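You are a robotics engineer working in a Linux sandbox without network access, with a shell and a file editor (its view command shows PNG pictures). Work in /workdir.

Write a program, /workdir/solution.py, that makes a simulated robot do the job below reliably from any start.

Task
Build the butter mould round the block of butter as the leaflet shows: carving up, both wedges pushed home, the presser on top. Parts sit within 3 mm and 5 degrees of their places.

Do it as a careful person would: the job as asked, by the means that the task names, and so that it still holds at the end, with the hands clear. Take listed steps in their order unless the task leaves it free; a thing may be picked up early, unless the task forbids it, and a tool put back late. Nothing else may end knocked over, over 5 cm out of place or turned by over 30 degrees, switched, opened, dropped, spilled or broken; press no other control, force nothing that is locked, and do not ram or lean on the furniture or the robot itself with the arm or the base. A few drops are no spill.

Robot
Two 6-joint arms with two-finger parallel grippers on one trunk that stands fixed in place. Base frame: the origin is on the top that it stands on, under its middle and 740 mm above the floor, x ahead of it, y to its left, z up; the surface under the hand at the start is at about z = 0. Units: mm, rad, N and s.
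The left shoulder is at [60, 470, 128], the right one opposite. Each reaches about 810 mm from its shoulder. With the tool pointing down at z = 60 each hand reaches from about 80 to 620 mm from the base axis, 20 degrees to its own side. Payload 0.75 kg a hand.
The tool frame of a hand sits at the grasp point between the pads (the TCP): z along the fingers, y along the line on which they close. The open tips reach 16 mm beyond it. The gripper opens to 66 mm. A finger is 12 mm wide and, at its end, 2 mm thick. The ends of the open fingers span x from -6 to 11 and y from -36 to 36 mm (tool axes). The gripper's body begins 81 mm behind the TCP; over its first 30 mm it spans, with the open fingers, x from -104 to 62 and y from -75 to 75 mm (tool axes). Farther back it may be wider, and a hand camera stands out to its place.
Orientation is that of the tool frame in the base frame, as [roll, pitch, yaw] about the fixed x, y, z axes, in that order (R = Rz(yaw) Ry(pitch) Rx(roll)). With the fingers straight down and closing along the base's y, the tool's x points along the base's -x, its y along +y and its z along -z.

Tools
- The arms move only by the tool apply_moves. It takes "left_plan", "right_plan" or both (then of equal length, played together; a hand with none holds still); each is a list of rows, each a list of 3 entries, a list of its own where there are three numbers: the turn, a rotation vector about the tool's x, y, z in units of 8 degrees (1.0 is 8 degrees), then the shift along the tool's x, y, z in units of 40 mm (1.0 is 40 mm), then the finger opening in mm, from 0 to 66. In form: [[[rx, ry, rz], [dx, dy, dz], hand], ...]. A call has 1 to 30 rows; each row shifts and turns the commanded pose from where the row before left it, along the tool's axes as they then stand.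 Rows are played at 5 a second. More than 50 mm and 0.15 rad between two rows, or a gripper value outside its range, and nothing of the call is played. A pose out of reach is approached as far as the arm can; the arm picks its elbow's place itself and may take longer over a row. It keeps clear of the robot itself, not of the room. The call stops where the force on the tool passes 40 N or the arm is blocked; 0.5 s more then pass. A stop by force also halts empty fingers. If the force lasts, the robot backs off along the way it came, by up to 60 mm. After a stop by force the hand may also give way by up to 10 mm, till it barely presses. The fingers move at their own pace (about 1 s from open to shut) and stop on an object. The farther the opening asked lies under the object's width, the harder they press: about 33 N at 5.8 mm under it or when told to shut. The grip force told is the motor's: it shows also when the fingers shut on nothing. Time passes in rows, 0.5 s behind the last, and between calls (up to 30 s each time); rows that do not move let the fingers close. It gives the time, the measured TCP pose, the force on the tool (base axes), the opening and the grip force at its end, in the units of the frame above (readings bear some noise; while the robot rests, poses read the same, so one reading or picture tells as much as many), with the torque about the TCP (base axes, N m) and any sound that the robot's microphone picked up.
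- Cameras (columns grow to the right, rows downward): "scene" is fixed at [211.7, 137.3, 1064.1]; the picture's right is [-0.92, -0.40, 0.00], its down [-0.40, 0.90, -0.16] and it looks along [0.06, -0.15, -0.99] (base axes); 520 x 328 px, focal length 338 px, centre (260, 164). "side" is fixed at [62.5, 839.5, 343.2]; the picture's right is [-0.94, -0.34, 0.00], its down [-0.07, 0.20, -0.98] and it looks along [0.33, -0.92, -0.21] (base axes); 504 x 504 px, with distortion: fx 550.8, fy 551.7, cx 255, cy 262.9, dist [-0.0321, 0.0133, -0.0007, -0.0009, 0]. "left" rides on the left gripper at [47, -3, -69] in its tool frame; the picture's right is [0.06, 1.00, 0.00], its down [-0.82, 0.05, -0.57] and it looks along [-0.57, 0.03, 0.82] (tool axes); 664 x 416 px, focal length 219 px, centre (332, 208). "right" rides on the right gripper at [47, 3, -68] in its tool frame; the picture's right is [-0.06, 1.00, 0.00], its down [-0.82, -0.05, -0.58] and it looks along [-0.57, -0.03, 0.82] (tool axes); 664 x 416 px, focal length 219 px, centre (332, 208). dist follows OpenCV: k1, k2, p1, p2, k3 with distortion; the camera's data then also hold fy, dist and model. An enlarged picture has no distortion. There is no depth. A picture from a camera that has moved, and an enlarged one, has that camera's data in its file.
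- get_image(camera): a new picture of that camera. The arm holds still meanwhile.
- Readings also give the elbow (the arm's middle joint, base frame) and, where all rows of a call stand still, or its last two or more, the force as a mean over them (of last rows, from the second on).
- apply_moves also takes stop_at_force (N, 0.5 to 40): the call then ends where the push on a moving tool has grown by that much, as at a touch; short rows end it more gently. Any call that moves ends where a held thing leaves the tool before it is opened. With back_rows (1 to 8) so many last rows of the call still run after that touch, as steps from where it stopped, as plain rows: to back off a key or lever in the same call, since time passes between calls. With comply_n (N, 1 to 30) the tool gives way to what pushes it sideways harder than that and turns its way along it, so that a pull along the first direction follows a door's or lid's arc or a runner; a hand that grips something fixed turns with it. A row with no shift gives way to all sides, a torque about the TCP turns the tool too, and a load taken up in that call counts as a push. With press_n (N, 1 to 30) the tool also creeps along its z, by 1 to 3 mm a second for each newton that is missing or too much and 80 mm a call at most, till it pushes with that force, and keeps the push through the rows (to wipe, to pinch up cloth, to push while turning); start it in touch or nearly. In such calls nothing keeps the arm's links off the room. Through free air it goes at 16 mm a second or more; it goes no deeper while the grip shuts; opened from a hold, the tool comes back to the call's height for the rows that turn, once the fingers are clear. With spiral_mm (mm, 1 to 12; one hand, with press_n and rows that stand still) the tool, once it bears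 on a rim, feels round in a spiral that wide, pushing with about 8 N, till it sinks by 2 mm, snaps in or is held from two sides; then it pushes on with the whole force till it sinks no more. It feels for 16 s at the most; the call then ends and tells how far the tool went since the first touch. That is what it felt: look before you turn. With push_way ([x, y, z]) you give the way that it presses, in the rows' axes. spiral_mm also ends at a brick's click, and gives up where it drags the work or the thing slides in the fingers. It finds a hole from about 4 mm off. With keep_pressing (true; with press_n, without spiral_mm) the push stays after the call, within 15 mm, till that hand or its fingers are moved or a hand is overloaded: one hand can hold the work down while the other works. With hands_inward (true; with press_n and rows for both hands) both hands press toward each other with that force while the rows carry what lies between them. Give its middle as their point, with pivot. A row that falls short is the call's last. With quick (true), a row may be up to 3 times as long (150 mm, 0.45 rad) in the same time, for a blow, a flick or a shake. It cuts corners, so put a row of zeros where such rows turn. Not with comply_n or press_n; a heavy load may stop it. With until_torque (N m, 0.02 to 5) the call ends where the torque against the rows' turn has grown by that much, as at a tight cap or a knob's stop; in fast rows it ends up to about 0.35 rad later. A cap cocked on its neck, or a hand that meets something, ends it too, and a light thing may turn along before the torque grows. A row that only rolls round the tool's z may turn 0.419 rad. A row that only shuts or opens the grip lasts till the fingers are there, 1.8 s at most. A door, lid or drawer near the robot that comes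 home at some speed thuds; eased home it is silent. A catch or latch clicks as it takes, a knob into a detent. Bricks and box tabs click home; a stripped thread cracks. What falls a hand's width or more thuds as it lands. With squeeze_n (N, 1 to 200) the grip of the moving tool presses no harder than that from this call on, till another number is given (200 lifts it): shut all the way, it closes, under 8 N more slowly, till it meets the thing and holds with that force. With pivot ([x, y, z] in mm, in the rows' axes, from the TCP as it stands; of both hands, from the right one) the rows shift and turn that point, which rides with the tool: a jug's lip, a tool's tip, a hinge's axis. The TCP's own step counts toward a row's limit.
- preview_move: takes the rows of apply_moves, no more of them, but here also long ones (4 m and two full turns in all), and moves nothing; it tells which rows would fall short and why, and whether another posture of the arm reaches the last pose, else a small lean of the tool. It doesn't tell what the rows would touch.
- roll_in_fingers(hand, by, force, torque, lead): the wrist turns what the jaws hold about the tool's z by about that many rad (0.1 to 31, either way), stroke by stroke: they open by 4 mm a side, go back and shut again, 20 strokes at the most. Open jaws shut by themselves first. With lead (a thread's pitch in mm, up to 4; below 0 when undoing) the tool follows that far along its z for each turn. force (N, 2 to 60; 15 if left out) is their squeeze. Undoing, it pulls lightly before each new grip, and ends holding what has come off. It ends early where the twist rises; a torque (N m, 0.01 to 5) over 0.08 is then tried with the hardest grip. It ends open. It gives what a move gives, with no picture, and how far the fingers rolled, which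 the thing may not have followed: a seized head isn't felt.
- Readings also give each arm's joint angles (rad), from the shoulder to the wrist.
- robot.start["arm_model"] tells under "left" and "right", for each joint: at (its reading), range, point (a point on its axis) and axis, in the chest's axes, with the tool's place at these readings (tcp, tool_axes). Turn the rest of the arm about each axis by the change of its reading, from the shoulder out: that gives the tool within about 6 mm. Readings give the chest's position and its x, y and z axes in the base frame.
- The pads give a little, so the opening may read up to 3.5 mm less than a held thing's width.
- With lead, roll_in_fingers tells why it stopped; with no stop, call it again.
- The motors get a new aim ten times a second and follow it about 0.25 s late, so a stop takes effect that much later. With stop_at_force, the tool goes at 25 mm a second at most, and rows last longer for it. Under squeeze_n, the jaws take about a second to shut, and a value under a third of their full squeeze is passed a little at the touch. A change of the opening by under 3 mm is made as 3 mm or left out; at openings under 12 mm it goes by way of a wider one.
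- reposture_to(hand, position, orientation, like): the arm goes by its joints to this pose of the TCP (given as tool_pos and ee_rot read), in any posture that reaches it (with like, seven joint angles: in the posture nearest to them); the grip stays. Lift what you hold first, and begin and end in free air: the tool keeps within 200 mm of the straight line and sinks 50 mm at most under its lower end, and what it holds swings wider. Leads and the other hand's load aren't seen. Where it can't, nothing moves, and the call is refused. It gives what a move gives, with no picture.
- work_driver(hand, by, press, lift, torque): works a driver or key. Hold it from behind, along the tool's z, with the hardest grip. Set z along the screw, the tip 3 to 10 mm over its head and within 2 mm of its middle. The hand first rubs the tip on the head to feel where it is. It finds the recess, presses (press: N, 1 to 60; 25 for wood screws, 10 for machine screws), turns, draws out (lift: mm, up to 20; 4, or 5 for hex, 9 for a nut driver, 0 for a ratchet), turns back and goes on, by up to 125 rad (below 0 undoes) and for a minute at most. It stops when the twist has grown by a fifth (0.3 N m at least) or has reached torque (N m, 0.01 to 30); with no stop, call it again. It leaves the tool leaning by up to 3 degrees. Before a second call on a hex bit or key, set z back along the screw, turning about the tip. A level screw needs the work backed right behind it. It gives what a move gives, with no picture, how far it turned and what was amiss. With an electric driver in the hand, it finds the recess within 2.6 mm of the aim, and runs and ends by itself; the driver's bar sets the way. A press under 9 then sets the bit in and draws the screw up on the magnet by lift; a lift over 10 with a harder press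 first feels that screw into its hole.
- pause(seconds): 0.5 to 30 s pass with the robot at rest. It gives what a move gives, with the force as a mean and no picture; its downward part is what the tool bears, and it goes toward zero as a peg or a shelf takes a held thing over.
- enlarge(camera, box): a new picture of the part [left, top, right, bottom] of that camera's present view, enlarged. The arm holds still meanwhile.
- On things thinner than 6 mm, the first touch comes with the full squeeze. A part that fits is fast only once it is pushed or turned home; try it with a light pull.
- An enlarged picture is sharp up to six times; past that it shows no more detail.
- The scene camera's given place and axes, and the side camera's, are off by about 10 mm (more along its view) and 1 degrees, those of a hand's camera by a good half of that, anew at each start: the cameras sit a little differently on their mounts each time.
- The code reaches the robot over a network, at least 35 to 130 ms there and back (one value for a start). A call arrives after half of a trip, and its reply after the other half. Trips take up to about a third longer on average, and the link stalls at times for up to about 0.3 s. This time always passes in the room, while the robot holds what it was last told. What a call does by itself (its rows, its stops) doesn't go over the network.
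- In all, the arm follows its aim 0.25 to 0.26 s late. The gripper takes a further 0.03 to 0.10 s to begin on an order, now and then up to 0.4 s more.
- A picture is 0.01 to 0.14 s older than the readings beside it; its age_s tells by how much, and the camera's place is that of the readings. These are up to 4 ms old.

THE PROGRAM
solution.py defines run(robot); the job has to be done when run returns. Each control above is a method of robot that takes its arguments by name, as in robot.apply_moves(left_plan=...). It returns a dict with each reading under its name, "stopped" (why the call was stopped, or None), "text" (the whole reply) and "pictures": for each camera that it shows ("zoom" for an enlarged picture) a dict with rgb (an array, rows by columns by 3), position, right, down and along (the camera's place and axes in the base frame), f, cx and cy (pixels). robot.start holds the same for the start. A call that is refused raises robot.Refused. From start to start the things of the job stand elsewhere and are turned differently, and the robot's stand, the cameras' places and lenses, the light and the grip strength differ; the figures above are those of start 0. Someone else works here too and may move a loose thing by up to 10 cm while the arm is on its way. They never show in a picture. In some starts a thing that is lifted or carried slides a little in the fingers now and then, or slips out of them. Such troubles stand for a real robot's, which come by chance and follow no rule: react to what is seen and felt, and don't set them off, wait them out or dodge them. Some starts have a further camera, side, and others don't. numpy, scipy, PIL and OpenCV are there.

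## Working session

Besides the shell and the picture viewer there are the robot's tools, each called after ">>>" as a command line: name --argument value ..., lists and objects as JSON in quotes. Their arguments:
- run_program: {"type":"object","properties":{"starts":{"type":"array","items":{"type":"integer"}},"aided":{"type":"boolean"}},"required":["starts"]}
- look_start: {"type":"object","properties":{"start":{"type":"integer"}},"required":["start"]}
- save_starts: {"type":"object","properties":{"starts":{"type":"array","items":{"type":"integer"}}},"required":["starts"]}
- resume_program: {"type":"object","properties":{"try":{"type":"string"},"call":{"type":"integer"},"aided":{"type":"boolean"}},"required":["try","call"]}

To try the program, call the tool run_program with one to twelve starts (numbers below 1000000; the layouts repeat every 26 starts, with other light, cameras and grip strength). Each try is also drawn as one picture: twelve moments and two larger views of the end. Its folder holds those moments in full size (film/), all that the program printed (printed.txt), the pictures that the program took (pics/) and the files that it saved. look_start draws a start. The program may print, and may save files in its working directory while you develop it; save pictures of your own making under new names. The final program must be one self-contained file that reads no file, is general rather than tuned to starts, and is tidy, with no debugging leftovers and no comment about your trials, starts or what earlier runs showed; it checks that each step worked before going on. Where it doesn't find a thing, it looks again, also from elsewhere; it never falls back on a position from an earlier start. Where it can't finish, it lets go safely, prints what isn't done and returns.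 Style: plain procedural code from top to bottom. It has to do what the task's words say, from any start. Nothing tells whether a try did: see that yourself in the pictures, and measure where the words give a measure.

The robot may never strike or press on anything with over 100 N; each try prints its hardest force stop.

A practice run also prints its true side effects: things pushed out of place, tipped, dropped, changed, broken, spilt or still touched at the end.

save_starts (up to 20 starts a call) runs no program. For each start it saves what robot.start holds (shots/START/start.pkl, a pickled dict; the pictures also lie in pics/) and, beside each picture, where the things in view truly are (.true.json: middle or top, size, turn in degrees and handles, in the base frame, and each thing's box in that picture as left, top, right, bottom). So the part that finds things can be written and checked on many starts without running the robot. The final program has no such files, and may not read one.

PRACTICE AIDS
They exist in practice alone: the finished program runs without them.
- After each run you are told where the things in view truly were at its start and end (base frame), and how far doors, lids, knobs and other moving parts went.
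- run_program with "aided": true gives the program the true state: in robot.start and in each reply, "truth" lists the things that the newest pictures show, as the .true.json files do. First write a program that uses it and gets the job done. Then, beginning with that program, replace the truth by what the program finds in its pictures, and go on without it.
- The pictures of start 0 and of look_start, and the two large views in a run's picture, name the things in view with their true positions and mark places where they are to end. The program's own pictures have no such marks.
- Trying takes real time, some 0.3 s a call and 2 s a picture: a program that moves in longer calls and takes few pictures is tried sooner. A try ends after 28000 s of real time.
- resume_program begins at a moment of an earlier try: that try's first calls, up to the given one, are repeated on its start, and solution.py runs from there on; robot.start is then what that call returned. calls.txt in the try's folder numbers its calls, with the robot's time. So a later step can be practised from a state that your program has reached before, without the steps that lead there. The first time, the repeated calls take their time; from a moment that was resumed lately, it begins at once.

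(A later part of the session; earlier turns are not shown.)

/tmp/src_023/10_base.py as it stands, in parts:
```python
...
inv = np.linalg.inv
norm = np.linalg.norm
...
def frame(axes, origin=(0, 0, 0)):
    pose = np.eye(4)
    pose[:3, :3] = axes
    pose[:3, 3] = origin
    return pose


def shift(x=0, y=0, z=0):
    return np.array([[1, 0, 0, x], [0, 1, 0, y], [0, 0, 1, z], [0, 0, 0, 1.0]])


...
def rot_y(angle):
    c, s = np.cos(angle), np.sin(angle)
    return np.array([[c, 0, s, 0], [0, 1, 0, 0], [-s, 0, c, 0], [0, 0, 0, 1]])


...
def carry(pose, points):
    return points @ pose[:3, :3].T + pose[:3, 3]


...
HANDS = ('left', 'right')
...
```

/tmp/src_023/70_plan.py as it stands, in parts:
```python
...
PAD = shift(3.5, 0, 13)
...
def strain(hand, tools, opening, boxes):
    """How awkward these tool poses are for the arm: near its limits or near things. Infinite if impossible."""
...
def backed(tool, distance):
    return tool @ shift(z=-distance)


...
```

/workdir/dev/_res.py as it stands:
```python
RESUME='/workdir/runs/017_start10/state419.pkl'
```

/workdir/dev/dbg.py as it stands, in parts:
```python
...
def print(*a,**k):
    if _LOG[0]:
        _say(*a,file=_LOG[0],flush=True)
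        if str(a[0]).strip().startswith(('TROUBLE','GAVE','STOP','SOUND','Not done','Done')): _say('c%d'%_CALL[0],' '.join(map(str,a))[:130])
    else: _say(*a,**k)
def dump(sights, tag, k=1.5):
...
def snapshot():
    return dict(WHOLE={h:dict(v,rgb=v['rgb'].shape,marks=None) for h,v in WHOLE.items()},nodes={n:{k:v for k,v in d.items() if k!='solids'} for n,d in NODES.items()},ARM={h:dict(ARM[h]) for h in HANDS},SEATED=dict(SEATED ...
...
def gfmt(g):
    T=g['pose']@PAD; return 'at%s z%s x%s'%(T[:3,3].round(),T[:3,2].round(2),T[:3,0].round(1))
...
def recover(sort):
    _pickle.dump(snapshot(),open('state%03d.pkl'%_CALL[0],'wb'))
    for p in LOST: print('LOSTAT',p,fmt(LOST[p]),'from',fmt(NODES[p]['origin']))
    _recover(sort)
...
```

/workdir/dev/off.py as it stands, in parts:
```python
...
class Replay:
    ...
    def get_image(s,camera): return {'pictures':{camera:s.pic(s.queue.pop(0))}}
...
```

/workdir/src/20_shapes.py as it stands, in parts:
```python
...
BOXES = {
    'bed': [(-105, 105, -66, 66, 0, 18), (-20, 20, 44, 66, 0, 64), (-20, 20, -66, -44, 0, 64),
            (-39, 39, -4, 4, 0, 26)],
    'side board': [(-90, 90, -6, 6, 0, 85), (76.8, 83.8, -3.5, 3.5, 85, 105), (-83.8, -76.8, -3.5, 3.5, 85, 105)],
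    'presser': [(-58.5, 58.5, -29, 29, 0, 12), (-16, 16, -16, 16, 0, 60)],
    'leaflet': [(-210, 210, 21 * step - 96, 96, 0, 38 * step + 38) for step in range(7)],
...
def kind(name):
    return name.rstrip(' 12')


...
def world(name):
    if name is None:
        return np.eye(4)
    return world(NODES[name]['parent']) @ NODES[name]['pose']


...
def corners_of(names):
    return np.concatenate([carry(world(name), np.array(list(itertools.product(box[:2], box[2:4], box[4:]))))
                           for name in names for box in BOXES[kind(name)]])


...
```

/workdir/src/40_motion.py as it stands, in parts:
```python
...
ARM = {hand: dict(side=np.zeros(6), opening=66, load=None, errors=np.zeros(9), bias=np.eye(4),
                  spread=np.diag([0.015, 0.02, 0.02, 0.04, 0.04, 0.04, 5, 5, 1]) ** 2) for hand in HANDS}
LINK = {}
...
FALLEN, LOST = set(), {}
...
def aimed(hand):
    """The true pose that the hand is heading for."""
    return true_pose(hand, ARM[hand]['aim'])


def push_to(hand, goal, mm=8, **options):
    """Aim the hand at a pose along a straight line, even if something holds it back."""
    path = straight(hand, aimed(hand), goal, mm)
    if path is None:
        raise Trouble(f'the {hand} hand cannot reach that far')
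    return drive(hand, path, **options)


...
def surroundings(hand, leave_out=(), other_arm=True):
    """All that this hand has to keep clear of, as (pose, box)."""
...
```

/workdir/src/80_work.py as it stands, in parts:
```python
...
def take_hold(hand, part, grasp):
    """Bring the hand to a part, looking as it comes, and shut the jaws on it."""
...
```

```bash
cd /workdir; cat src/70_plan* src/80_work*
```

```text
# ---------------------------------------------------------------- how the parts go together

PAD = shift(3.5, 0, 13)
# For each kind of part, in the leaflet's order:
#   seats    its places on the bed
#   hover    the height over the seat at which it is clear of the whole mould
#   entry    heights over the seat at which it is lined up on its way down
#   slack    how well it has to be lined up
#   press    how far below its seat the hand aims
#   grips    (places along it, heights, turns of the jaws, width between them)
#   lift     how far it goes straight up when it is taken
#   squeeze  the grip force
PARTS = {
    'plate': dict(seats=[shift(z=18)], hover=58, entry=(11,), slack=1.2, press=3, lift=25, squeeze=200,
                  grips=[((0, 15, 30, 42), (8,), (0,), 58)]),
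    'butter': dict(seats=[shift(z=33)], hover=45, entry=(5,), slack=1.4, press=0.5, lift=25, squeeze=5.5,
                   grips=[((0, 6, 12), (33, 24), (0,), 53)]),
    'side board': dict(seats=[turn @ shift(y=36, z=12) for turn in (np.eye(4), HALF_TURN)], hover=105, entry=(70, 10),
                       slack=1.6, press=3, lift=35, squeeze=200, grips=[((0, 22, 44), (72,), (0,), 12)]),
    'end board': dict(seats=[shift(x=x, z=18) @ rot_z(np.pi / 2) for x in (-65, 65)], hover=110, entry=(83,),
                      slack=1.5, press=3, lift=35, squeeze=200, grips=[((0, 11, 22), (68,), (0,), 10)]),
    'wedge': dict(seats=[turn @ shift(y=45, z=18.3) @ rot_x(-0.058) for turn in (np.eye(4), HALF_TURN)], hover=100,
                  entry=(83, 49), slack=1.8, press=3, lift=45, squeeze=200,
                  grips=[((0,), (87, 58), (0,), 13), ((0,), (87, 50), (90,), 24)]),
    'tie bar': dict(seats=[shift(x=x, z=97) @ rot_z(np.pi / 2) for x in (-80.3, 80.3)], hover=42, entry=(23,),
                    slack=1.2, press=3, lift=25, squeeze=200, grips=[((0, 12, 24, 38), (8,), (0,), 16)]),
    'presser': dict(seats=[shift(z=77)], hover=55, entry=(23,), slack=0.8, press=0, lift=25, squeeze=200,
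                    grips=[((0,), (47,), (0, 45, 90, 135), 32)]),
}
# The parts that are known to sit right, each with its seat.
SEATED = {}
# The grasps that have been tried: (hand, part, the tool's pose in the part's axes).
TRIED = []


def ways_round(part, seat):
    """A side board has its grooves inward; every other part fits both ways round."""
    return [seat] if kind(part) == 'side board' else [seat, seat @ HALF_TURN]


def grasps(part):
    """The ways to hold a part, with the tool's pose in the part's axes, the most natural first."""
    found, soft = [], part == 'butter'
    for places, heights, turns, width in PARTS[kind(part)]['grips']:
        places = sorted({sign * place for place in places for sign in (-1, 1)})
        for place, height, turn, flip, lean, cant in itertools.product(
                places, heights, turns, (0, 180), range(-50, 51, 10), range(-12, 13, 6) if soft else [0]):
            pose = shift(x=place, z=height) @ rot_z(np.radians(turn + flip)) @ rot_y(np.radians(lean))
            cost = (lean / 35) ** 2 + (place / (10 if soft else 45)) ** 2 + (heights[0] - height) / 20 + abs(cant) / 8
            found.append(dict(pose=pose @ rot_x(np.pi + np.radians(cant)) @ inv(PAD), width=width, cost=cost))
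    return sorted(found, key=lambda grasp: grasp['cost'])


def opening_for(grasp, room):
    return min(66, grasp['width'] + 2 * room)


def strain(hand, tools, opening, boxes):
    """How awkward these tool poses are for the arm: near its limits or near things. Infinite if impossible."""
    path = [reach(hand, tool) for tool in tools]
    if any(q is None for q in path) or np.ptp(path, axis=0).max() > 1.2:
        return np.inf
    stretch = min(q[2] for q in path)
    limit = min(np.minimum(JOINT_HIGH - q, q - JOINT_LOW).min() for q in path)
    if stretch < 0.5 or limit < 0.07:
        return np.inf
    room = min(clearance(hand, path, jaw_points(opening), boxes, False).min() + 2,
               clearance(hand, path, BODY_POINTS, boxes).min() - 8)
    if room < 4:
        return np.inf
    return (max(0, 12 - room) / 8) ** 2 + (max(0, 0.95 - stretch) / 0.35) ** 2 + (max(0, 0.2 - limit) / 0.15) ** 2


def backed(tool, distance):
    return tool @ shift(z=-distance)


def in_hand(hand):
    return inv(world(hand)) @ world(ARM[hand]['load'])


def lift_for(part):
    return PARTS[kind(part)]['hover' if rides_on(part, 'bed') else 'lift']


def staleness(hand, part, grasp):
    """A cost for being like a grasp that has led to nothing before."""
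    return sum(1.5 * np.exp(-(apart(pose, grasp['pose'])[1] / 0.3) ** 2) for *who, pose in TRIED if who == [hand, part])


def takings(hand, part):
    """The grasps with which this hand can take a part, or the one with which it has it, each with its cost."""
    if base_of(part) in HANDS:
        held = base_of(part) == hand
        return [dict(pose=inv(in_hand(hand)), width=ARM[hand]['width'], cost=0)] if held else []
    boxes, found = surroundings(hand, (), False), []
    for grasp in grasps(part):
        tool = world(part) @ grasp['pose']
        tools = [tool, backed(tool, 25), backed(tool, 55), shift(z=lift_for(part)) @ tool]
        cost = staleness(hand, part, grasp) + strain(hand, tools, opening_for(grasp, room_for(part)), boxes)
        found.append(dict(grasp, cost=grasp['cost'] + cost))
    return sorted((grasp for grasp in found if grasp['cost'] < np.inf), key=lambda grasp: grasp['cost'])


def room_for(part):
    """How far each jaw stays from a part while the hand comes for it."""
    return 5 if rides_on(part, 'bed') else 11


def seatings(hand, part, seat, choices, limit):
    """The ways for this hand to bring a part to a seat, as plans, the cheapest first."""
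    boxes, found = surroundings(hand, [part], False), []
    hover = PARTS[kind(part)]['hover']
    for grasp in choices:
        if len(found) >= limit and grasp['cost'] > found[limit - 1]['cost']:
            break
        for way in ways_round(part, seat):
            tool = world('bed') @ way @ grasp['pose']
            tools = [tool, backed(tool, 30), shift(z=hover / 2) @ tool, shift(z=hover) @ tool]
            cost = grasp['cost'] + strain(hand, tools, opening_for(grasp, 4), boxes)
            if cost < np.inf:
                found.append(dict(cost=cost, part=part, hand=hand, grasp=grasp, seat=way))
        found.sort(key=lambda plan: plan['cost'])
    return found[:limit]


def hands_apart(giving, taking):
    """The room between two hands that hold the same part."""
    boxes = hand_boxes(giving['pose'], giving['width'])
    tools = [backed(taking['pose'], distance) for distance in (0, 20, 45)]
    jaws = distance_to(boxes, np.array([carry(tool, jaw_points(taking['width'])) for tool in tools]))
    bodies = distance_to(boxes, np.array([carry(tool, BODY_POINTS) for tool in tools]))
    return min(jaws.min(), bodies.min() - 15)


def plan_meeting(giver, part, giving, taking):
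    """The best pose in the air for a part to change hands, or None."""
    taker, best = OTHER[giver], (2, None)
    boxes = surroundings(giver, [part], False)
    for x, y, z, turn in itertools.product((200, 300), (0, -90, 90), (110, 170), np.radians(range(0, 360, 30))):
        pose = shift(x, y, z) @ rot_z(turn)
        tool = pose @ giving['pose']
        cost = z / 400 + strain(giver, [tool, backed(tool, 45)], 40, boxes)
        if cost < best[0] and distance_to(boxes, thing_points(part, pose)[None])[0] > 40:
            others = boxes + arm_boxes(giver, reach(giver, tool))
            cost += strain(taker, [pose @ backed(taking['pose'], distance) for distance in (0, 55)], 66, others)
            if cost < best[0]:
                best = (cost, pose)
    return best[1]


def plan_handover(giver, part, seat, choices):
    """The best way for one hand to take a part and for the other one to bring it to a seat, or None."""
    endings = seatings(OTHER[giver], part, seat, grasps(part), 80) if choices else []
    pairs = sorted(itertools.product(choices, endings), key=lambda pair: pair[0]['cost'] + pair[1]['cost'])
    for giving, ending in itertools.islice((pair for pair in pairs if hands_apart(pair[0], pair[1]['grasp']) > 5), 8):
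        meeting = plan_meeting(giver, part, giving, ending['grasp'])
        if meeting is not None:
            return dict(ending, cost=giving['cost'] + ending['cost'] + 2, giving=giving, meeting=meeting)
    return None


def plan_carry(parts, seats):
    """The best way to bring one of these parts to the hardest of these seats, with one hand or with both."""
    choices = {(hand, part): takings(hand, part) for hand in HANDS for part in parts}
    best = []
    for seat in seats:
        plans = [plan for (hand, part), found in choices.items() for plan in seatings(hand, part, seat, found, 1)]
        if not plans or min(plan['cost'] for plan in plans) > 5:
            plans += filter(None, (plan_handover(hand, part, seat, found) for (hand, part), found in choices.items()))
        if plans:
            best.append(min(plans, key=lambda plan: plan['cost']))
    if not best:
        raise Trouble(f'neither hand can bring the {kind(parts[0])} to its place')
    return max(best, key=lambda plan: plan['cost'])


def lookouts(hand, target, boxes):
    """Postures from which a hand's camera sees a point, at most two from each side."""
    for bearing in np.radians(range(0, 360, 20)):
        for rise in np.radians((30, 48)):
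            for distance, lean in itertools.product((250, 310, 380), np.radians((20, 5, 40))):
                facing = shift(*target) @ rot_z(bearing)
                eye = carry(facing, distance * np.array([np.cos(rise), 0, np.sin(rise)]))
                tool = frame((facing @ rot_y(lean) @ rot_x(np.pi))[:3, :3], eye)
                q = reach(hand, tool @ shift(*-NODES[hand + ' camera']['pose'][:3, 3]))
                if q is not None and q[2] > 0.6 and clearance(hand, [q], hand_points(66), boxes)[0] > 35:
                    yield q
                    break


def blind_view(hand, points):
    """What an enlarged picture of these points would be like, without taking it."""
    view = WHOLE[hand]
    box = zoom_box(view, points, 8)
    scale = view['rgb'].shape[1] / (box[2] - box[0])
    return dict(view, f=view['f'] * scale, centre=(view['centre'] - box[:2]) * scale)


def plan_lookout(hand, part, seat, in_hand):
    """The posture from which the other hand best sees the part go into its seat, or None."""
    helper, entry = OTHER[hand], PARTS[kind(part)]['entry']
    kept = {name: dict(node) for name, node in NODES.items()}
    boxes = surroundings(helper, [part], False)
    for height in (PARTS[kind(part)]['hover'] + 10, 0, entry[-1]):
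        tool = shift(z=height) @ world('bed') @ seat @ inv(in_hand)
        boxes += hand_boxes(tool, 40) + [(tool @ in_hand, BOXES[kind(part)][0])]
        if reach(hand, tool) is not None:
            boxes += arm_boxes(hand, reach(hand, tool))
    move_node(hand, tool)
    attach(part, None, tool @ in_hand)
    names = [name for name in things('bed') if name != part] + [part]
    points = corners_of(names)

    def knowledge(each):
        view = blind_view(each, points)
        marks = edge_marks(view, names, 12)
        slopes = sensitivity(view, marks, [part, hand, helper])
        return slopes.T * np.where(norm(marks['change'], axis=1) > 0.2, 1, 0.2) @ slopes

    known = knowledge(hand) + np.diag(np.tile((2 * HAND_LEEWAY) ** -2, 3))
    best = (np.inf, None)
    for q in lookouts(helper, (tool @ in_hand)[:3, 3] * (0.5, 0.5, 1) + world('bed')[:3, 3] / 2, boxes):
        move_node(helper, true_pose(helper, q))
        doubt = np.diag(inv(known + knowledge(helper)))[:6] @ np.array([1, 1, 1, 50, 50, 50]) ** 2
        if doubt < best[0]:
            best = (doubt, q)
    NODES.update(kept)
    return best[1]


# ---------------------------------------------------------------- the work

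def travel_to(hand, tool):
    q = reach(hand, tool)
    if q is None:
        raise Trouble(f'the {hand} hand cannot reach that far')
    travel(hand, q)


def settle(hand):
    drive(hand, [ARM[hand]['aim']] * 2)


def let_go(hand):
    """Open the jaws a little and draw the hand back."""
    ARM[hand]['load'] = None
    set_fingers(hand, min(66, ARM[hand]['width'] + 8), squeeze_n=200)
    settle(hand)
    push_to(hand, backed(world(hand), 30), 6)


def take_hold(hand, part, grasp):
    """Bring the hand to a part, looking as it comes, and shut the jaws on it."""
    arm = ARM[hand]
    set_fingers(hand, opening_for(grasp, room_for(part)))
    travel_to(hand, backed(world(part) @ grasp['pose'], 55))
    for doubt, distance in ((25, 22), (4, 7), (4, 0)):
        if not look([hand], part, doubt):
            raise Trouble(f'the {kind(part)} is not where it was')
        try:
            goal = backed(world(part) @ grasp['pose'], distance)
            go_to(hand, goal)
            if apart(world(hand), goal)[0] > 4.5:
                raise Trouble(f'the {hand} hand cannot get to the {kind(part)}')
        except Trouble:
            TRIED.append((hand, part, grasp['pose']))
            push_to(hand, backed(world(hand), 30))
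            raise
    arm['width'] = grasp['width']
    set_fingers(hand, 0, squeeze_n=PARTS[kind(part)]['squeeze'])
    settle(hand)
    if not holds(hand):
        let_go(hand)
        raise Trouble(f'the {hand} hand did not get hold of the {kind(part)}')
    miss = to_steps(inv(PAD) @ inv(world(hand)) @ world(part) @ grasp['pose'] @ PAD)
    put(hand + ' grip', hand, PAD)
    attach(part, hand + ' grip', world(hand + ' grip') @ from_steps(miss * (1, 0, 1, 0.5, 1, 0))
           @ inv(grasp['pose'] @ PAD))
    arm['load'] = part


def pick_up(hand, part, grasp):
    lift = lift_for(part)
    park(OTHER[hand])
    NODES[part]['origin'] = world(part)
    take_hold(hand, part, grasp)
    push_to(hand, shift(z=lift) @ aimed(hand), 5)


def hand_over(taker, part, grasp, meeting):
    giver = OTHER[taker]
    park(taker)
    travel_to(giver, meeting @ inv(in_hand(giver)))
    take_hold(taker, part, grasp)
    let_go(giver)
    park(giver)


def misfit(part, place):
    """How far the corners of a part's foot are from a place on the bed: sideways and upward, at most."""
    foot = foot_of(part)
    error = carry(inv(world('bed')) @ world(part), foot) - carry(place, foot)
    return norm(error[:, :2], axis=1).max(), abs(error[:, 2]).max()


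def over_seat(seat, height):
    """The place so high over a seat. Above the boards it follows the way that they lean."""
    boards = [name for name in SEATED if kind(name) == 'side board']
    sway = np.zeros(3)
    if len(boards) == 2 and seat[2, 3] + height > 90:
        sway = np.mean([((NODES[name]['pose'] - NODES[name]['home']) @ (0, 0, 85, 1))[:3] for name in boards], 0)
    return shift(*sway[:2]) @ seat @ shift(z=height)


def tool_for(hand, place):
    return world('bed') @ place @ inv(in_hand(hand))


def watch(hands, part, doubt=0):
    if not look(hands, part, doubt, 'bed'):
        raise Trouble(f'the {kind(part)} and the mould do not look as expected')


def line_up(hand, hands, part, seat, height):
    slack = PARTS[kind(part)]['slack']
    for _ in range(5):
        go_to(hand, tool_for(hand, over_seat(seat, height)), 6, 0.8 * slack)
        watch(hands, part)
        sideways, upward = misfit(part, over_seat(seat, height))
        if sideways < slack and upward < 2.5:
            return


def lower(hand, goal):
    """Let the load down to a goal in short stages, keeping it in line. Returns False where something holds it up."""
    for stage in between(aimed(hand), goal, 8, 1):
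        for _ in range(3):
            stopped = push_to(hand, stage, 3)
            points, miss = miss_of(hand, stage)
            if stopped or miss[:, 2].mean() > 5:
                return False
            if norm(miss[:, :2], axis=1).max() < 1.6 or not allow_for(hand, points, miss * (1, 1, 0)):
                break
    return True


def wiggle(hand, part):
    """Feel round with a light push, so that a part that rests on a rim finds its way in."""
    centre = world(part)
    tool = inv(centre) @ shift(z=-4) @ world(hand)
    path = []
    for angle in np.linspace(0, 4 * np.pi, 20):
        radius = 3.5 * np.sin(angle / 4) ** 0.5
        path.append(reach(hand, centre @ shift(radius * np.cos(angle), radius * np.sin(angle))
                          @ rot_z(0.006 * radius * np.sin(1.5 * angle)) @ tool))
    drive(hand, [q for q in path if q is not None])


def sits(part, seat):
    sideways, upward = misfit(part, seat)
    allowed = 3.3 if kind(part) == 'wedge' else 2.3
    return sideways < allowed + 0.7 and upward < allowed


def set_in(hand, part, seat):
    """Carry the part to the mould and lower it into its seat while the other hand watches."""
    helper, how = OTHER[hand], PARTS[kind(part)]
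    travel_to(hand, tool_for(hand, over_seat(seat, how['hover'])))
    lookout = plan_lookout(hand, part, seat, in_hand(hand))
    hands = [hand]
    if lookout is not None:
        set_fingers(helper, 66)
        travel(helper, lookout)
        hands.append(helper)
    watch(hands, part, 25)
    for attempt in range(5):
        for upper, under in zip(how['entry'], [*how['entry'][1:], -how['press']]):
            if attempt and under > misfit(part, seat)[1] + 2:
                continue
            line_up(hand, hands, part, seat, upper)
            if not lower(hand, tool_for(hand, over_seat(seat, under))):
                wiggle(hand, part)
                if not lower(hand, tool_for(hand, over_seat(seat, under))):
                    break
        watch(hands, part)
        if sits(part, seat):
            break
        push_to(hand, shift(z=3) @ world(hand), 3)
    else:
        raise Trouble(f'the {kind(part)} does not go into its place')
    if kind(part) == 'wedge':
        push_home(hand, hands, part)
    attach(part, 'bed')
    NODES[part]['home'] = seat
    let_go(hand)
    watch(hands, part)
    if not sits(part, seat):
        raise Trouble(f'the {kind(part)} does not sit right')
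    SEATED[part] = seat


def push_home(hand, hands, wedge):
    """Push a wedge down firmly: the arm gives like a spring, with about a newton for each millimetre."""
    resting = aimed(hand)
    push_to(hand, shift(z=-16) @ resting, 2.5)
    settle(hand)
    push_to(hand, world(hand), 3)
    watch(hands, wedge)


def bring(sort):
    """Bring one more part of this kind to its seat."""
    parts = [name for name in NODES if kind(name) == sort and name not in SEATED]
    parts = [name for name in parts if base_of(name) in HANDS + ('bed',)] or parts
    seats = [seat for seat in PARTS[sort]['seats']
             if all(norm(seat[:3, 3] - taken[:3, 3]) > 1 for taken in SEATED.values())]
    plan = plan_carry(parts, seats)
    hand, part = plan['hand'], plan['part']
    if base_of(part) not in HANDS:
        pick_up(OTHER[hand] if 'giving' in plan else hand, part, plan.get('giving', plan['grasp']))
    if 'giving' in plan:
        hand_over(hand, part, plan['grasp'], plan['meeting'])
    set_in(hand, part, plan['seat'])


def recover(sort):
    """After trouble: draw the hands back and look at the table again."""
    for hand in HANDS:
        if not ARM[hand]['load'] and ARM[hand]['opening'] == 0:
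            set_fingers(hand, min(66, ARM[hand]['width'] + 14), squeeze_n=200)
            push_to(hand, shift(z=40) @ aimed(hand))
    for hand in HANDS:
        part = ARM[hand]['load']
        if part:
            place = inv(world('bed')) @ world(part)
            top = PARTS[kind(part)]['hover'] + PARTS[kind(part)]['seats'][0][2, 3]
            if norm(place[:2, 3]) < 130 and place[2, 3] < top:
                push_to(hand, shift(z=top - place[2, 3]) @ aimed(hand), 5)
    survey(['bed'] + [name for name in NODES if kind(name) == sort])


def build():
    for sort, how in PARTS.items():
        troubles = 0
        while sum(kind(name) == sort for name in SEATED) < len(how['seats']):
            try:
                bring(sort)
            except Trouble as trouble:
                print('TROUBLE', trouble)
                troubles += 1
                if troubles > 3:
                    raise
                recover(sort)
    for hand in HANDS:
        park(hand)


def run(robot):
    wake(robot)
    for name, contents in STOCK.items():
        put(name, None, NOWHERE)
        for part, pose in contents.items():
            put(part, name, pose)
    survey([name for name in STOCK if name != 'leaflet'], True)
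    build()
```

```bash
cd /workdir; cat dev/dbg.py dev/exp7.py dev/res.py dev/off.py res.sh build.sh
```

```text
# ---- development only
import pickle as _pickle, time as _time
np.set_printoptions(precision=1, suppress=True, linewidth=200)
_TRAIL=[]; _TRUTH=[None]; _N=[0]; VERB=[1]; _CALL=[0]; _REC=[]; _PICS=[]; _LAST=[None]; _LASTP=[None]; DK=[1]
import builtins as _b
_say=_b.print; _LOG=[None]
def print(*a,**k):
    if _LOG[0]:
        _say(*a,file=_LOG[0],flush=True)
        if str(a[0]).strip().startswith(('TROUBLE','GAVE','STOP','SOUND','Not done','Done')): _say('c%d'%_CALL[0],' '.join(map(str,a))[:130])
    else: _say(*a,**k)
def dump(sights, tag, k=1.5):
    ims=[]
    for view,names in sights:
        m=view.get('marks') or edge_marks(view,names)
        im=cv2.resize(np.clip(view['rgb'][...,::-1]*1.2,0,255).astype(np.uint8),None,fx=k,fy=k,interpolation=cv2.INTER_CUBIC)
        if len(m['node']):
            for i,p in enumerate(project(view,marks_in_world(m))[0]):
                good='good' not in m or m['good'][i]
                cv2.circle(im,(int((p[0]*k-0.5)*16),int((p[1]*k-0.5)*16)),18,(0,255,0) if good else (0,0,255),-1,cv2.LINE_AA,4)
        ims.append(im)
    H=max(i.shape[0] for i in ims)
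    cv2.imwrite(f'd{_N[0]:03d}{tag}.jpg',np.hstack([np.pad(i,((0,H-i.shape[0]),(0,0),(0,0))) for i in ims]))
def fmt(T):
    s=to_steps(T); return '[%.1f %.1f %.1f|%.1f %.1f %.1f]'%(*s[:3],*np.degrees(s[3:]))
TRUE={'butter mould bed':'bed','carved wheat plate':'plate','block of cold butter':'butter','grooved side board':'side board','end board':'end board','wedge':'wedge','tie bar':'tie bar','presser':'presser','wedge block':'wedge rack','short drying block':'short rack','long drying block':'long rack'}
def from_truth(truth):
    cnt={}
    for t in truth:
        k=TRUE.get(t['name'])
        if not k: continue
        cnt[k]=cnt.get(k,0)+1
        name=k+' %d'%cnt[k] if k in('side board','end board','wedge','tie bar') else k
        put(name,None,shift(t['centre'][0],t['centre'][1],t['foot_top_z'][0])@rot_z(np.radians(t['yaw']+90*(k in('end board','tie bar')))))
def rack_truth():
    for n in list(NODES):
        r={'side board':'long rack','end board':'short rack','wedge':'wedge rack'}.get(kind(n))
        if r and r in NODES: attach(n,r); NODES[n]['home']=NODES[n]['pose']
def snapshot():
    return dict(WHOLE={h:dict(v,rgb=v['rgb'].shape,marks=None) for h,v in WHOLE.items()},nodes={n:{k:v for k,v in d.items() if k!='solids'} for n,d in NODES.items()},ARM={h:dict(ARM[h]) for h in HANDS},SEATED=dict(SEATED),LOST=dict(LOST),FALLEN=set(FALLEN),call=_CALL[0])
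def restore_state(s):
    WHOLE.update({h:dict(v,rgb=np.zeros(v['rgb'],np.float32)) for h,v in s.get('WHOLE',{}).items()})
    LOST.clear(); FALLEN.clear(); FALLEN.update(s.get('FALLEN',())); NODES.clear(); SEATED.clear(); SEATED.update(s['SEATED'])
    for h in HANDS: ARM[h].update(errors=np.zeros(9),spread=np.diag([0.015, 0.02, 0.02, 0.04, 0.04, 0.04, 5, 5, 1]) ** 2); ARM[h].update(s['ARM'][h])
    for n,d in s['nodes'].items():
        put(n,None,None,GRIPPER if n in HANDS else FINGER if n.endswith('finger 1') else mirrored(FINGER,1,-1)[len(FINGER):] if n.endswith('finger 2') else None); NODES[n].update(d)
    if isinstance(s.get('LOST'),dict): LOST.update(s['LOST'])
    else:
        for p in s.get('LOST',[]): o=s['ORIGIN'][p]; NODES[p]['origin']=world(o['parent'])@o['pose']; lose(p)
class _Robot:
    def __init__(s,r): s.r=r; s.start=r.start; s.Refused=r.Refused
    def __getattr__(s,n):
        def call(**k):
            rep=getattr(s.r,n)(**k); _CALL[0]+=1
            if n in('enlarge','get_image'):
                p=rep['pictures']['zoom' if n=='enlarge' else k['camera']]; _PICS.append({a:b for a,b in p.items() if a!='rgb'})
            for key in rep:
                if 'sound' in key or 'hear' in key: print('  SOUND',_CALL[0],rep[key])
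            if n=='apply_moves':
                _TRAIL.append((_CALL[0],rep['t'],{h:(rep[h+'_tool_pos'],rep[h+'_finger_gap']) for h in HANDS}))
                for key in rep:
                    if 'out of reach' in key: print('  SHORT',_CALL[0],key[:5],str(rep[key])[-110:])
            if 'truth' in rep and n in('enlarge','get_image'): _TRUTH[0]=(_CALL[0],rep['truth'])
            if rep.get('stopped'): print('  STOP',_CALL[0],rep['stopped'],'|',rep['text'][:200].replace('\n',' '))
            return rep
        return call
_fit=fit; _FITS=[]
def fit(sights,free,*a,**k):
    r=_fit(sights,free,*a,**k)
    if len(free)==1 and 'camera' not in str(free) and list(free)[0] not in HANDS: return r
    _FITS.append((r,[v['share'] for v,_ in sights])); _LAST[0]=sights; _LASTP[0]={n:d['pose'] for n,d in NODES.items()}; return r
_look=look
def true_pose_of(snap,h): return snap['nodes'][h]['pose']
def look(hands,name,doubt,also=None):
    snap=snapshot(); n=len(_PICS); _FITS.clear(); r=_look(hands,name,doubt,also)
    if VERB[0]:
        _REC.append(dict(n=_N[0],state=snap,args=(hands,name,doubt,also),pics=_PICS[n:],after=snapshot()))
        print('  look%03d c%d'%(_N[0],_CALL[0]),'' if r else 'FAILED',' / '.join('%.2f v'%f[name]+','.join('%.2f'%x for x in v) for f,v in _FITS),*[h[0]+fmt(inv(true_pose_of(snap,h))@world(h)) for h in hands if doubt>5],*['g'+fmt(inv(PAD)@NODES[h+' grip']['pose']) for h in HANDS if ARM[h]['load'] and doubt>5],'go',*_log); _log.clear()
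        now={n:d['pose'] for n,d in NODES.items()}; set_poses(_LASTP[0]); dump(_LAST[0],'',DK[0]); set_poses(now); _N[0]+=1
    return r
_misfit=misfit
def misfit(part,seat):
    r=_misfit(part,seat); print('      misfit %.1f %.1f'%r,fmt(inv(seat)@inv(world('bed'))@world(part))); return r
_push_to=push_to; _log=[]
def push_to(hand,goal,*a,**k):
    r=_push_to(hand,goal,*a,**k); m=miss_of(hand,goal)[1]; _log.append('%.1f%+.0f'%(norm(m[:,:2],axis=1).max(),m[:,2].mean())); return r
_wiggle=wiggle
def wiggle(hand,part):
    print('    WIGGLE',ARM[hand]['force']); _wiggle(hand,part)
_find_route=find_route
def find_route(hand,goal):
    t=_time.time(); r=_find_route(hand,goal)
    if r is None or _time.time()-t>3:
        print('  ROUTE',hand,r and len(r),'%.1fs'%(_time.time()-t)); _pickle.dump((snapshot(),hand,goal),open('route%03d.pkl'%_CALL[0],'wb'))
    return r
_plan_carry=plan_carry
def gfmt(g):
    T=g['pose']@PAD; return 'at%s z%s x%s'%(T[:3,3].round(),T[:3,2].round(2),T[:3,0].round(1))
def plan_carry(parts,seats):
    if VERB[0]: _pickle.dump(snapshot(),open('state%03d.pkl'%_CALL[0],'wb'))
    t=_time.time(); p=_plan_carry(parts,seats)
    print('PLAN c%d'%_CALL[0],p['part'],p['hand'],'%.1f'%p['cost'],gfmt(p['grasp']),*(('FROM',gfmt(p['giving']),fmt(p['meeting'])) if 'giving' in p else ()),'%.0fs'%(_time.time()-t)); return p
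_search=search
def search(view,wanted):
    r=_search(view,wanted)
    if wanted and VERB[0]: print('SEARCH',view['camera'],len(wanted),'missing',r,*[(n,fmt(world(n))) for n in wanted if len(wanted)<5 and n not in r])
    return r
_recover=recover
def recover(sort):
    _pickle.dump(snapshot(),open('state%03d.pkl'%_CALL[0],'wb'))
    for p in LOST: print('LOSTAT',p,fmt(LOST[p]),'from',fmt(NODES[p]['origin']))
    _recover(sort)
_locate=locate
def locate(part,views):
    snap=snapshot(); t=_time.time(); r=_locate(part,views); truth=None
    T=world(part); c=corners_of([part]); 
    if _LOG[0]:
        truth=[t for t in LINK['robot'].get_image(camera='scene').get('truth',[]) if TRUE.get(t['name'])==kind(part)] or [t for t in (_TRUTH[0] or (0,[]))[1] if TRUE.get(t['name'])==kind(part)]
        _pickle.dump((snap,part,[dict(v,rgb=v['rgb'].astype(np.uint8),marks=None) for v in views],truth),open('locate%03d.pkl'%_CALL[0],'wb'))
    print('LOCATE c%d'%_CALL[0],part,r,carry(T,np.array([0,0,max(b[5] for b in BOXES[kind(part)])/2])),'yaw %.0f tilt %.0f z %.0f..%.0f'%(np.degrees(heading(T)),np.degrees(np.arccos(T[2,2])),c[:,2].min(),c[:,2].max()),'%.0fs'%(_time.time()-t),*['TRUTH %s %s %s %s'%(t['centre'],t['yaw'],t['tilt'],t['foot_top_z']) for t in truth or []])
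    return r
_run=run
def run(robot):
    t=_time.time(); _LOG[0]=open('log.txt','w')
    try: _run(_Robot(robot))
    except Trouble as e: print('GAVE UP',e)
    finally:
        _pickle.dump(_REC,open('looks.pkl','wb')); _say('real %.0f s, cpu %.0f s'%(_time.time()-t,_time.process_time()),'seated',len(SEATED),'looks',_N[0])
def build():
    rng=np.random.default_rng(int(abs(world('bed')[0,3]*7)))
    for part in ['side board 1','end board 1','wedge 1','plate','butter','tie bar 1','presser','side board 2','end board 2','wedge 2']:
        try:
            opts=[(g['cost'],h,g) for h in HANDS for g in takings(h,part)[:1]]
            if not opts: continue
            _,hand,g=min(opts,key=lambda o:o[0])
            pick_up(hand,part,g)
            if rng.random()<0.75:
                for k in range(30):
                    f=rng.uniform(0.1,0.9); goal=shift(*((world('bed')-world(part))[:2,3]*f+rng.normal(0,15,2)),rng.uniform(20,110))@world(hand)
                    q=reach(hand,goal)
                    if q is not None and distance_to(surroundings(hand,[part]),thing_points(part,goal@inv(world(hand))@world(part))[None])[0]>15: travel(hand,q); break
            ARM[hand]['load']=None
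            q=reach(hand,shift(*rng.normal(0,30,2),10)@aimed(hand)); path=joint_line(ARM[hand]['aim'],q if q is not None else ARM[hand]['aim'],0.02)
            ARM[hand]['opening']=min(66,g['width']+10); drive(hand,path,squeeze_n=200); lose(part)
            raise Trouble('dropped '+part)
        except Trouble as e:
            print('NOTE',e)
            try: recover('bed')
            except Trouble as e: print('NOTE',e)
            for p in list(LOST): del LOST[p]; NODES.pop(p) if p!='butter' else None
OVERVIEWS=OVERVIEWS[:2]
def _run(robot):
    LINK['robot']=robot
    restore_state(_pickle.load(open(RESUME,'rb'))); note(robot.start); _N[0]=500
    _CALL[0]=int(RESUME[-7:-4]) if RESUME[-8]=='e' else int(RESUME[-8:-4])
    build()
# offline helpers: exec the current modules
import glob,pickle,sys,time
exec(open('/workdir/dev/_all.py').read())
def load_survey(s):
    d=pickle.load(open(glob.glob(f'/workdir/runs/015_start{s}/survey.pkl')[0],'rb')); return d
def mosaic(cam,whole,tiles,n):
    v=view_of(cam,whole)
    if not tiles: return v
    v=dict(v,f=v['f']*n,centre=v['centre']*n,rgb=cv2.resize(v['rgb'],None,fx=n,fy=n))
    for t in tiles:
        t=view_of(cam,t); s=v['f']/t['f']; o=v['centre']-0.5-s*(t['centre']-0.5)
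        cv2.warpAffine(t['rgb'],np.array([[s,0,o[0]],[0,s,o[1]]]),v['rgb'].shape[1::-1],v['rgb'],borderMode=cv2.BORDER_TRANSPARENT)
    return v
def restore(shot):
    NODES.clear()
    for h in HANDS: ARM[h].update(shot['ARM'][h])
    for n,(p,T) in shot['poses'].items():
        put(n,p,T,GRIPPER if n in HANDS else FINGER if n.endswith('finger 1') else mirrored(FINGER,1,-1)[len(FINGER):] if n.endswith('finger 2') else None)
STARTS=[0,27,2,29,4,31,6,33,8,35,11,38]
def uniq(truth):
    out=[]
    for t in truth:
        if not any(u['name']==t['name'] and norm(np.array(u['centre'])-t['centre'])<8 for u in out): out.append(t)
    return out
import json
from PIL import Image
class Replay:
    """fake robot that hands out the recorded pictures of one look"""
    def __init__(s,run):
        s.run=f'/workdir/runs/{run}'; s.rec=pickle.load(open(s.run+'/looks.pkl','rb')); s.index={}
        for f in sorted(glob.glob(s.run+'/pics/*.json')):
            if 'true' in f: continue
            d=json.load(open(f))
            if 'position' in d and 'age_s' in d: s.index[s.key(d)]=f[:-4]+'png'
        s.start={'pictures':{}}
        for c in('left','right','scene'):
            d=json.load(open(f'{s.run}/pics/000_{c}.json')); d={k:np.array(v) if isinstance(v,list) else v for k,v in d.items()}
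            s.start['pictures'][c]=dict(d,rgb=np.array(Image.open(f'{s.run}/pics/000_{c}.png').convert('RGB')))
        WHOLE.update({h:view_of(h,s.start['pictures'][h]) for h in HANDS})
    def key(s,d): return tuple(np.round(np.r_[d['position'],d['f'],d['cx'],d['cy'],1000*d['age_s']],1))
    def pic(s,d): return dict(d,rgb=np.array(Image.open(s.index[s.key(d)]).convert('RGB')))
    def enlarge(s,camera,box): return {'pictures':{'zoom':s.pic(s.queue.pop(0))}}
    def get_image(s,camera): return {'pictures':{camera:s.pic(s.queue.pop(0))}}
    def load(s,n,which='state'):
        r=[x for x in s.rec if x['n']==n][0]; restore_state(r[which]); s.queue=list(r['pics']); LINK['robot']=s; return r['args']
    def look(s,n,which='state'):
        a=s.load(n,which); _N[0]=n; return look(*a)
#!/bin/bash
# usage: res.sh RUN CALL [extras]  -> solution.py that goes on from that run's saved state
cd /workdir; echo "RESUME='/workdir/runs/$1/state$(printf %03d $2).pkl'" > dev/_res.py; shift; shift; ./build.sh dev/dbg.py dev/_res.py dev/res.py "$@"
#!/bin/bash
# usage: build.sh [extra files appended]
cd /workdir; cat src/*.py "$@" > solution.py; python3 -m py_compile solution.py && wc -l solution.py
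```

```bash
cd /workdir; cp -r src /tmp/src_025; python3 - <<'E'
import re
p='src/70_plan.py'; s=open(p).read()
s=s.replace('''def opening_for(grasp, room):''','''def rough_grasps(part):
    """Ways to take a fallen part by whatever of it can be reached. They only serve to hand it over."""
    pose, found = world(part), []
    middle = corners_of([part])[:8].mean(0)
    for box, axis, flip in itertools.product(BOXES[kind(part)], range(3), (1, -1)):
        low, size = np.array(box[::2]), np.ptp(np.reshape(box, (3, 2)), axis=1)
        closing = flip * pose[:3, axis]
        if size[axis] > 58 or abs(closing[2]) > 0.8:
            continue
        level = np.cross((0, 0, 1), closing) / norm(closing[:2])
        down = frame(np.c_[level, closing, np.cross(level, closing)])
        places = [[size[k] / 2] if k == axis or size[k] < 26 else np.linspace(10, size[k] - 10, int(size[k] / 25) + 2)
                  for k in range(3)]
        for spot, lean in itertools.product(carry(pose, low + list(itertools.product(*places))), range(-45, 46, 15)):
            tool = shift(*spot) @ down @ rot_y(np.radians(lean)) @ inv(PAD)
            cost = 1 + (lean / 35) ** 2 + (closing[2] / 0.6) ** 2 + (norm((spot - middle)[:2]) / 60) ** 2
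            found.append(dict(pose=inv(pose) @ tool, width=size[axis], cost=cost, rough=True))
    return found


def opening_for(grasp, room):''')
open(p,'w').write(s)
E
cat > dev/exp8.py <<'E'
def build():
    recover('side board')
    part=[p for p in FALLEN][0]
    opts=[]
    for hand in HANDS:
        boxes=surroundings(hand,(),False)
        for g in rough_grasps(part):
            tool=world(part)@g['pose']
            c=g['cost']+strain(hand,[tool,backed(tool,25),backed(tool,55),shift(z=40)@tool],opening_for(g,11),boxes)
            if c<np.inf: opts.append((c,hand,g))
    opts.sort(key=lambda o:o[0])
    for c,h,g in opts[:12]: print('OPT %.1f'%c,h,gfmt(g))
    c,hand,g=opts[0]
    _pickle.dump(snapshot(),open('state%03d.pkl'%_CALL[0],'wb'))
    take_hold(hand,part,g)
    def tr(tag):
        rep=LINK['robot'].get_image(camera='scene')
        print('TRUTH',tag,ARM[hand]['gap'],world(hand)[:3,3],[(t['centre'],t['yaw'],t['tilt'],t['foot_top_z']) for t in rep['truth'] if 'side board' in t['name']])
    tr('held')
    for k in range(4):
        push_to(hand,shift(z=30)@aimed(hand),5); tr('up')
    LINK['robot'].pause(seconds=20); tr('later')
    LINK['robot'].get_image(camera=hand)
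E
./res.sh 023_start55 213 dev/exp8.py; head -3 runs/023_start55/calls.txt; ls runs | tail -5
```

```text
1962 solution.py
1 0.1 s enlarge
2 0.5 s enlarge
3 6.5 s apply_moves
023_start79
024_start54
025_start52
025_start58
025_start61
```

>>> resume_program --try "023_start55" --call 213 --aided true

```text
start 55: the program ran to its end; ended at 431 s after 51 calls; force stops 0; side effects: mould side1 is still touched; picture: runs/026_start55/film.png
truly, at the start (base frame, mm): butter mould bed middle [394.0, -76.0, 32.0], turned 172.0 degrees; carved wheat plate middle [143.0, -14.0, 8.0], turned 118.0 degrees; block of cold butter middle [182.0, 284.0, 28.0], turned -130.0 degrees; grooved side board middle [416.0, 227.0, 61.0], turned -63.0 degrees; grooved side board middle [463.0, 251.0, 61.0], turned -63.0 degrees; end board middle [328.0, -229.0, 48.0], turned -18.0 degrees; end board middle [378.0, -245.0, 48.0], turned -18.0 degrees; wedge middle [479.0, -391.0, 57.0], turned -105.0 degrees; tie bar middle [192.0, -206.0, 8.0], turned 150.0 degrees; wedge middle [463.0, -451.0, 57.0], turned -105.0 degrees; tie bar middle [189.0, -341.0, 8.0], turned -83.0 degrees; presser middle [336.0, -455.0, 30.0], turned 168.0 degrees; short drying block middle [353.0, -237.0, 12.0], turned -108.0 degrees; wedge block middle [471.0, -421.0, 18.0], turned -105.0 degrees; long drying block middle [440.0, 239.0, 12.0], turned -63.0 degrees; butter slab middle [211.0, 287.0, 3.0], turned -108.0 degrees
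truly, at the end (base frame, mm): butter mould bed middle [394.0, -76.0, 32.0], turned 172.0 degrees; carved wheat plate middle [395.0, -76.0, 26.0], turned 171.0 degrees; block of cold butter middle [393.0, -77.0, 55.0], turned -9.0 degrees; grooved side board middle [309.0, 160.0, 70.0], turned -59.0 degrees; grooved side board middle [461.0, 252.0, 61.0], turned -63.0 degrees; end board middle [328.0, -229.0, 48.0], turned -18.0 degrees; end board middle [378.0, -245.0, 48.0], turned -18.0 degrees; wedge middle [479.0, -391.0, 57.0], turned -105.0 degrees; tie bar middle [192.0, -206.0, 8.0], turned 150.0 degrees; wedge middle [463.0, -451.0, 57.0], turned -105.0 degrees; tie bar middle [189.0, -341.0, 8.0], turned -83.0 degrees; presser middle [336.0, -455.0, 30.0], turned 168.0 degrees; long drying block middle [438.0, 240.0, 12.0], turned -63.0 degrees; butter slab middle [210.0, 288.0, 3.0], turned -109.0 degrees; short drying block middle [353.0, -237.0, 12.0], turned -108.0 degrees; leaflet middle [654.0, -31.0, 133.0], turned -93.0 degrees
real 59 s, cpu 12 s seated 2 looks 503
```

```bash
cd /workdir; cut -c1-240 runs/026_start55/log.txt; ls runs/026_start55 runs/026_start55/pics | tail -40
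```

```text
LOSTAT side board 1 [367.7 112.3 69.3|0.0 1.6 -94.7] from [430.1 223.0 8.0|-0.0 -0.0 -63.4]
LOCATE c241 side board 1 True [329.2 176.    6.7] yaw -71 tilt 91 z -0..14 8s TRUTH [317.0, 180.0, 6.0] -70.0 90 [0.0, 12.0] TRUTH [461.0, 252.0, 61.0] -63.0 0 [8.0, 113.0]
OPT 4.2 left at[80. -0. 95.] z[ 0. -1.  0.] x[ 0. -0. -1.]
OPT 4.2 left at[-80.  -0.  95.] z[ 0. -1.  0.] x[ 0. -0. -1.]
OPT 4.2 left at[80. -0. 95.] z[ 0.  -1.  -0.2] x[ 0.   0.2 -1. ]
OPT 4.2 left at[-80.  -0.  95.] z[ 0.  -1.  -0.2] x[ 0.   0.2 -1. ]
OPT 4.4 left at[80.  0. 95.] z[ 0.  -1.  -0.2] x[-0.  -0.2  1. ]
OPT 4.4 left at[-80.   0.  95.] z[ 0.  -1.  -0.2] x[-0.  -0.2  1. ]
OPT 4.4 left at[80. -0. 95.] z[ 0. -1.  0.] x[-0.  0.  1.]
OPT 4.4 left at[-80.  -0.  95.] z[ 0. -1.  0.] x[-0.  0.  1.]
OPT 4.6 right at[80. -0. 95.] z[ 0.  -1.  -0.2] x[ 0.   0.2 -1. ]
OPT 4.8 right at[80. -0. 95.] z[ 0.  -0.9 -0.5] x[ 0.   0.5 -0.9]
OPT 4.8 left at[80. -0. 95.] z[ 0.  -0.9 -0.5] x[ 0.   0.5 -0.9]
OPT 4.8 left at[-80.  -0.  95.] z[ 0.  -0.9 -0.5] x[ 0.   0.5 -0.9]
  look500 c244  0.90 v0.90 l[-0.6 0.3 -1.3|0.1 0.2 -0.0] go 0.7-5
  look501 c246  0.90 v0.90 go 1.1+0
  look502 c248  0.92 v0.92 go 0.5+1
TRUTH held 6.0 [312.7  86.2  17.1] [([317.0, 180.0, 6.0], -71.0, 90, [0.0, 12.0]), ([461.0, 252.0, 61.0], -63.0, 0, [8.0, 113.0])]
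TRUTH up 6.0 [310.2  87.2  43.9] [([315.0, 181.0, 21.0], -70.0, 87, [0.0, 41.0]), ([461.0, 252.0, 61.0], -63.0, 0, [8.0, 113.0])]
TRUTH up 5.9 [310.8  86.   73.9] [([314.0, 177.0, 36.0], -68.0, 83, [0.0, 72.0]), ([461.0, 252.0, 61.0], -63.0, 0, [8.0, 113.0])]
TRUTH up 5.9 [310.8  85.7 104.2] [([312.0, 171.0, 52.0], -65.0, 80, [-1.0, 104.0]), ([461.0, 252.0, 61.0], -63.0, 0, [8.0, 113.0])]
TRUTH up 6.0 [310.7  86.4 134. ] [([308.0, 163.0, 67.0], -60.0, 76, [-1.0, 135.0]), ([461.0, 252.0, 61.0], -63.0, 0, [8.0, 113.0])]
TRUTH later 6.0 [310.7  86.4 134. ] [([309.0, 160.0, 70.0], -59.0, 75, [-1.0, 141.0]), ([461.0, 252.0, 61.0], -63.0, 0, [8.0, 113.0])]
263_zoom.json
263_zoom.png
264_zoom.json
264_zoom.png
265_zoom.json
265_zoom.png
266_zoom.json
266_zoom.png
269_right.json
269_right.png
270_zoom.json
270_zoom.png
271_zoom.json
271_zoom.png
272_zoom.json
272_zoom.png
273_zoom.json
273_zoom.png
274_scene.json
274_scene.png
277_zoom.json
277_zoom.png
279_zoom.json
279_zoom.png
281_zoom.json
281_zoom.png
286_scene.json
286_scene.png
288_scene.json
288_scene.png
290_scene.json
290_scene.png
292_scene.json
292_scene.png
294_scene.json
294_scene.png
296_scene.json
296_scene.png
297_left.json
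297_left.png
```

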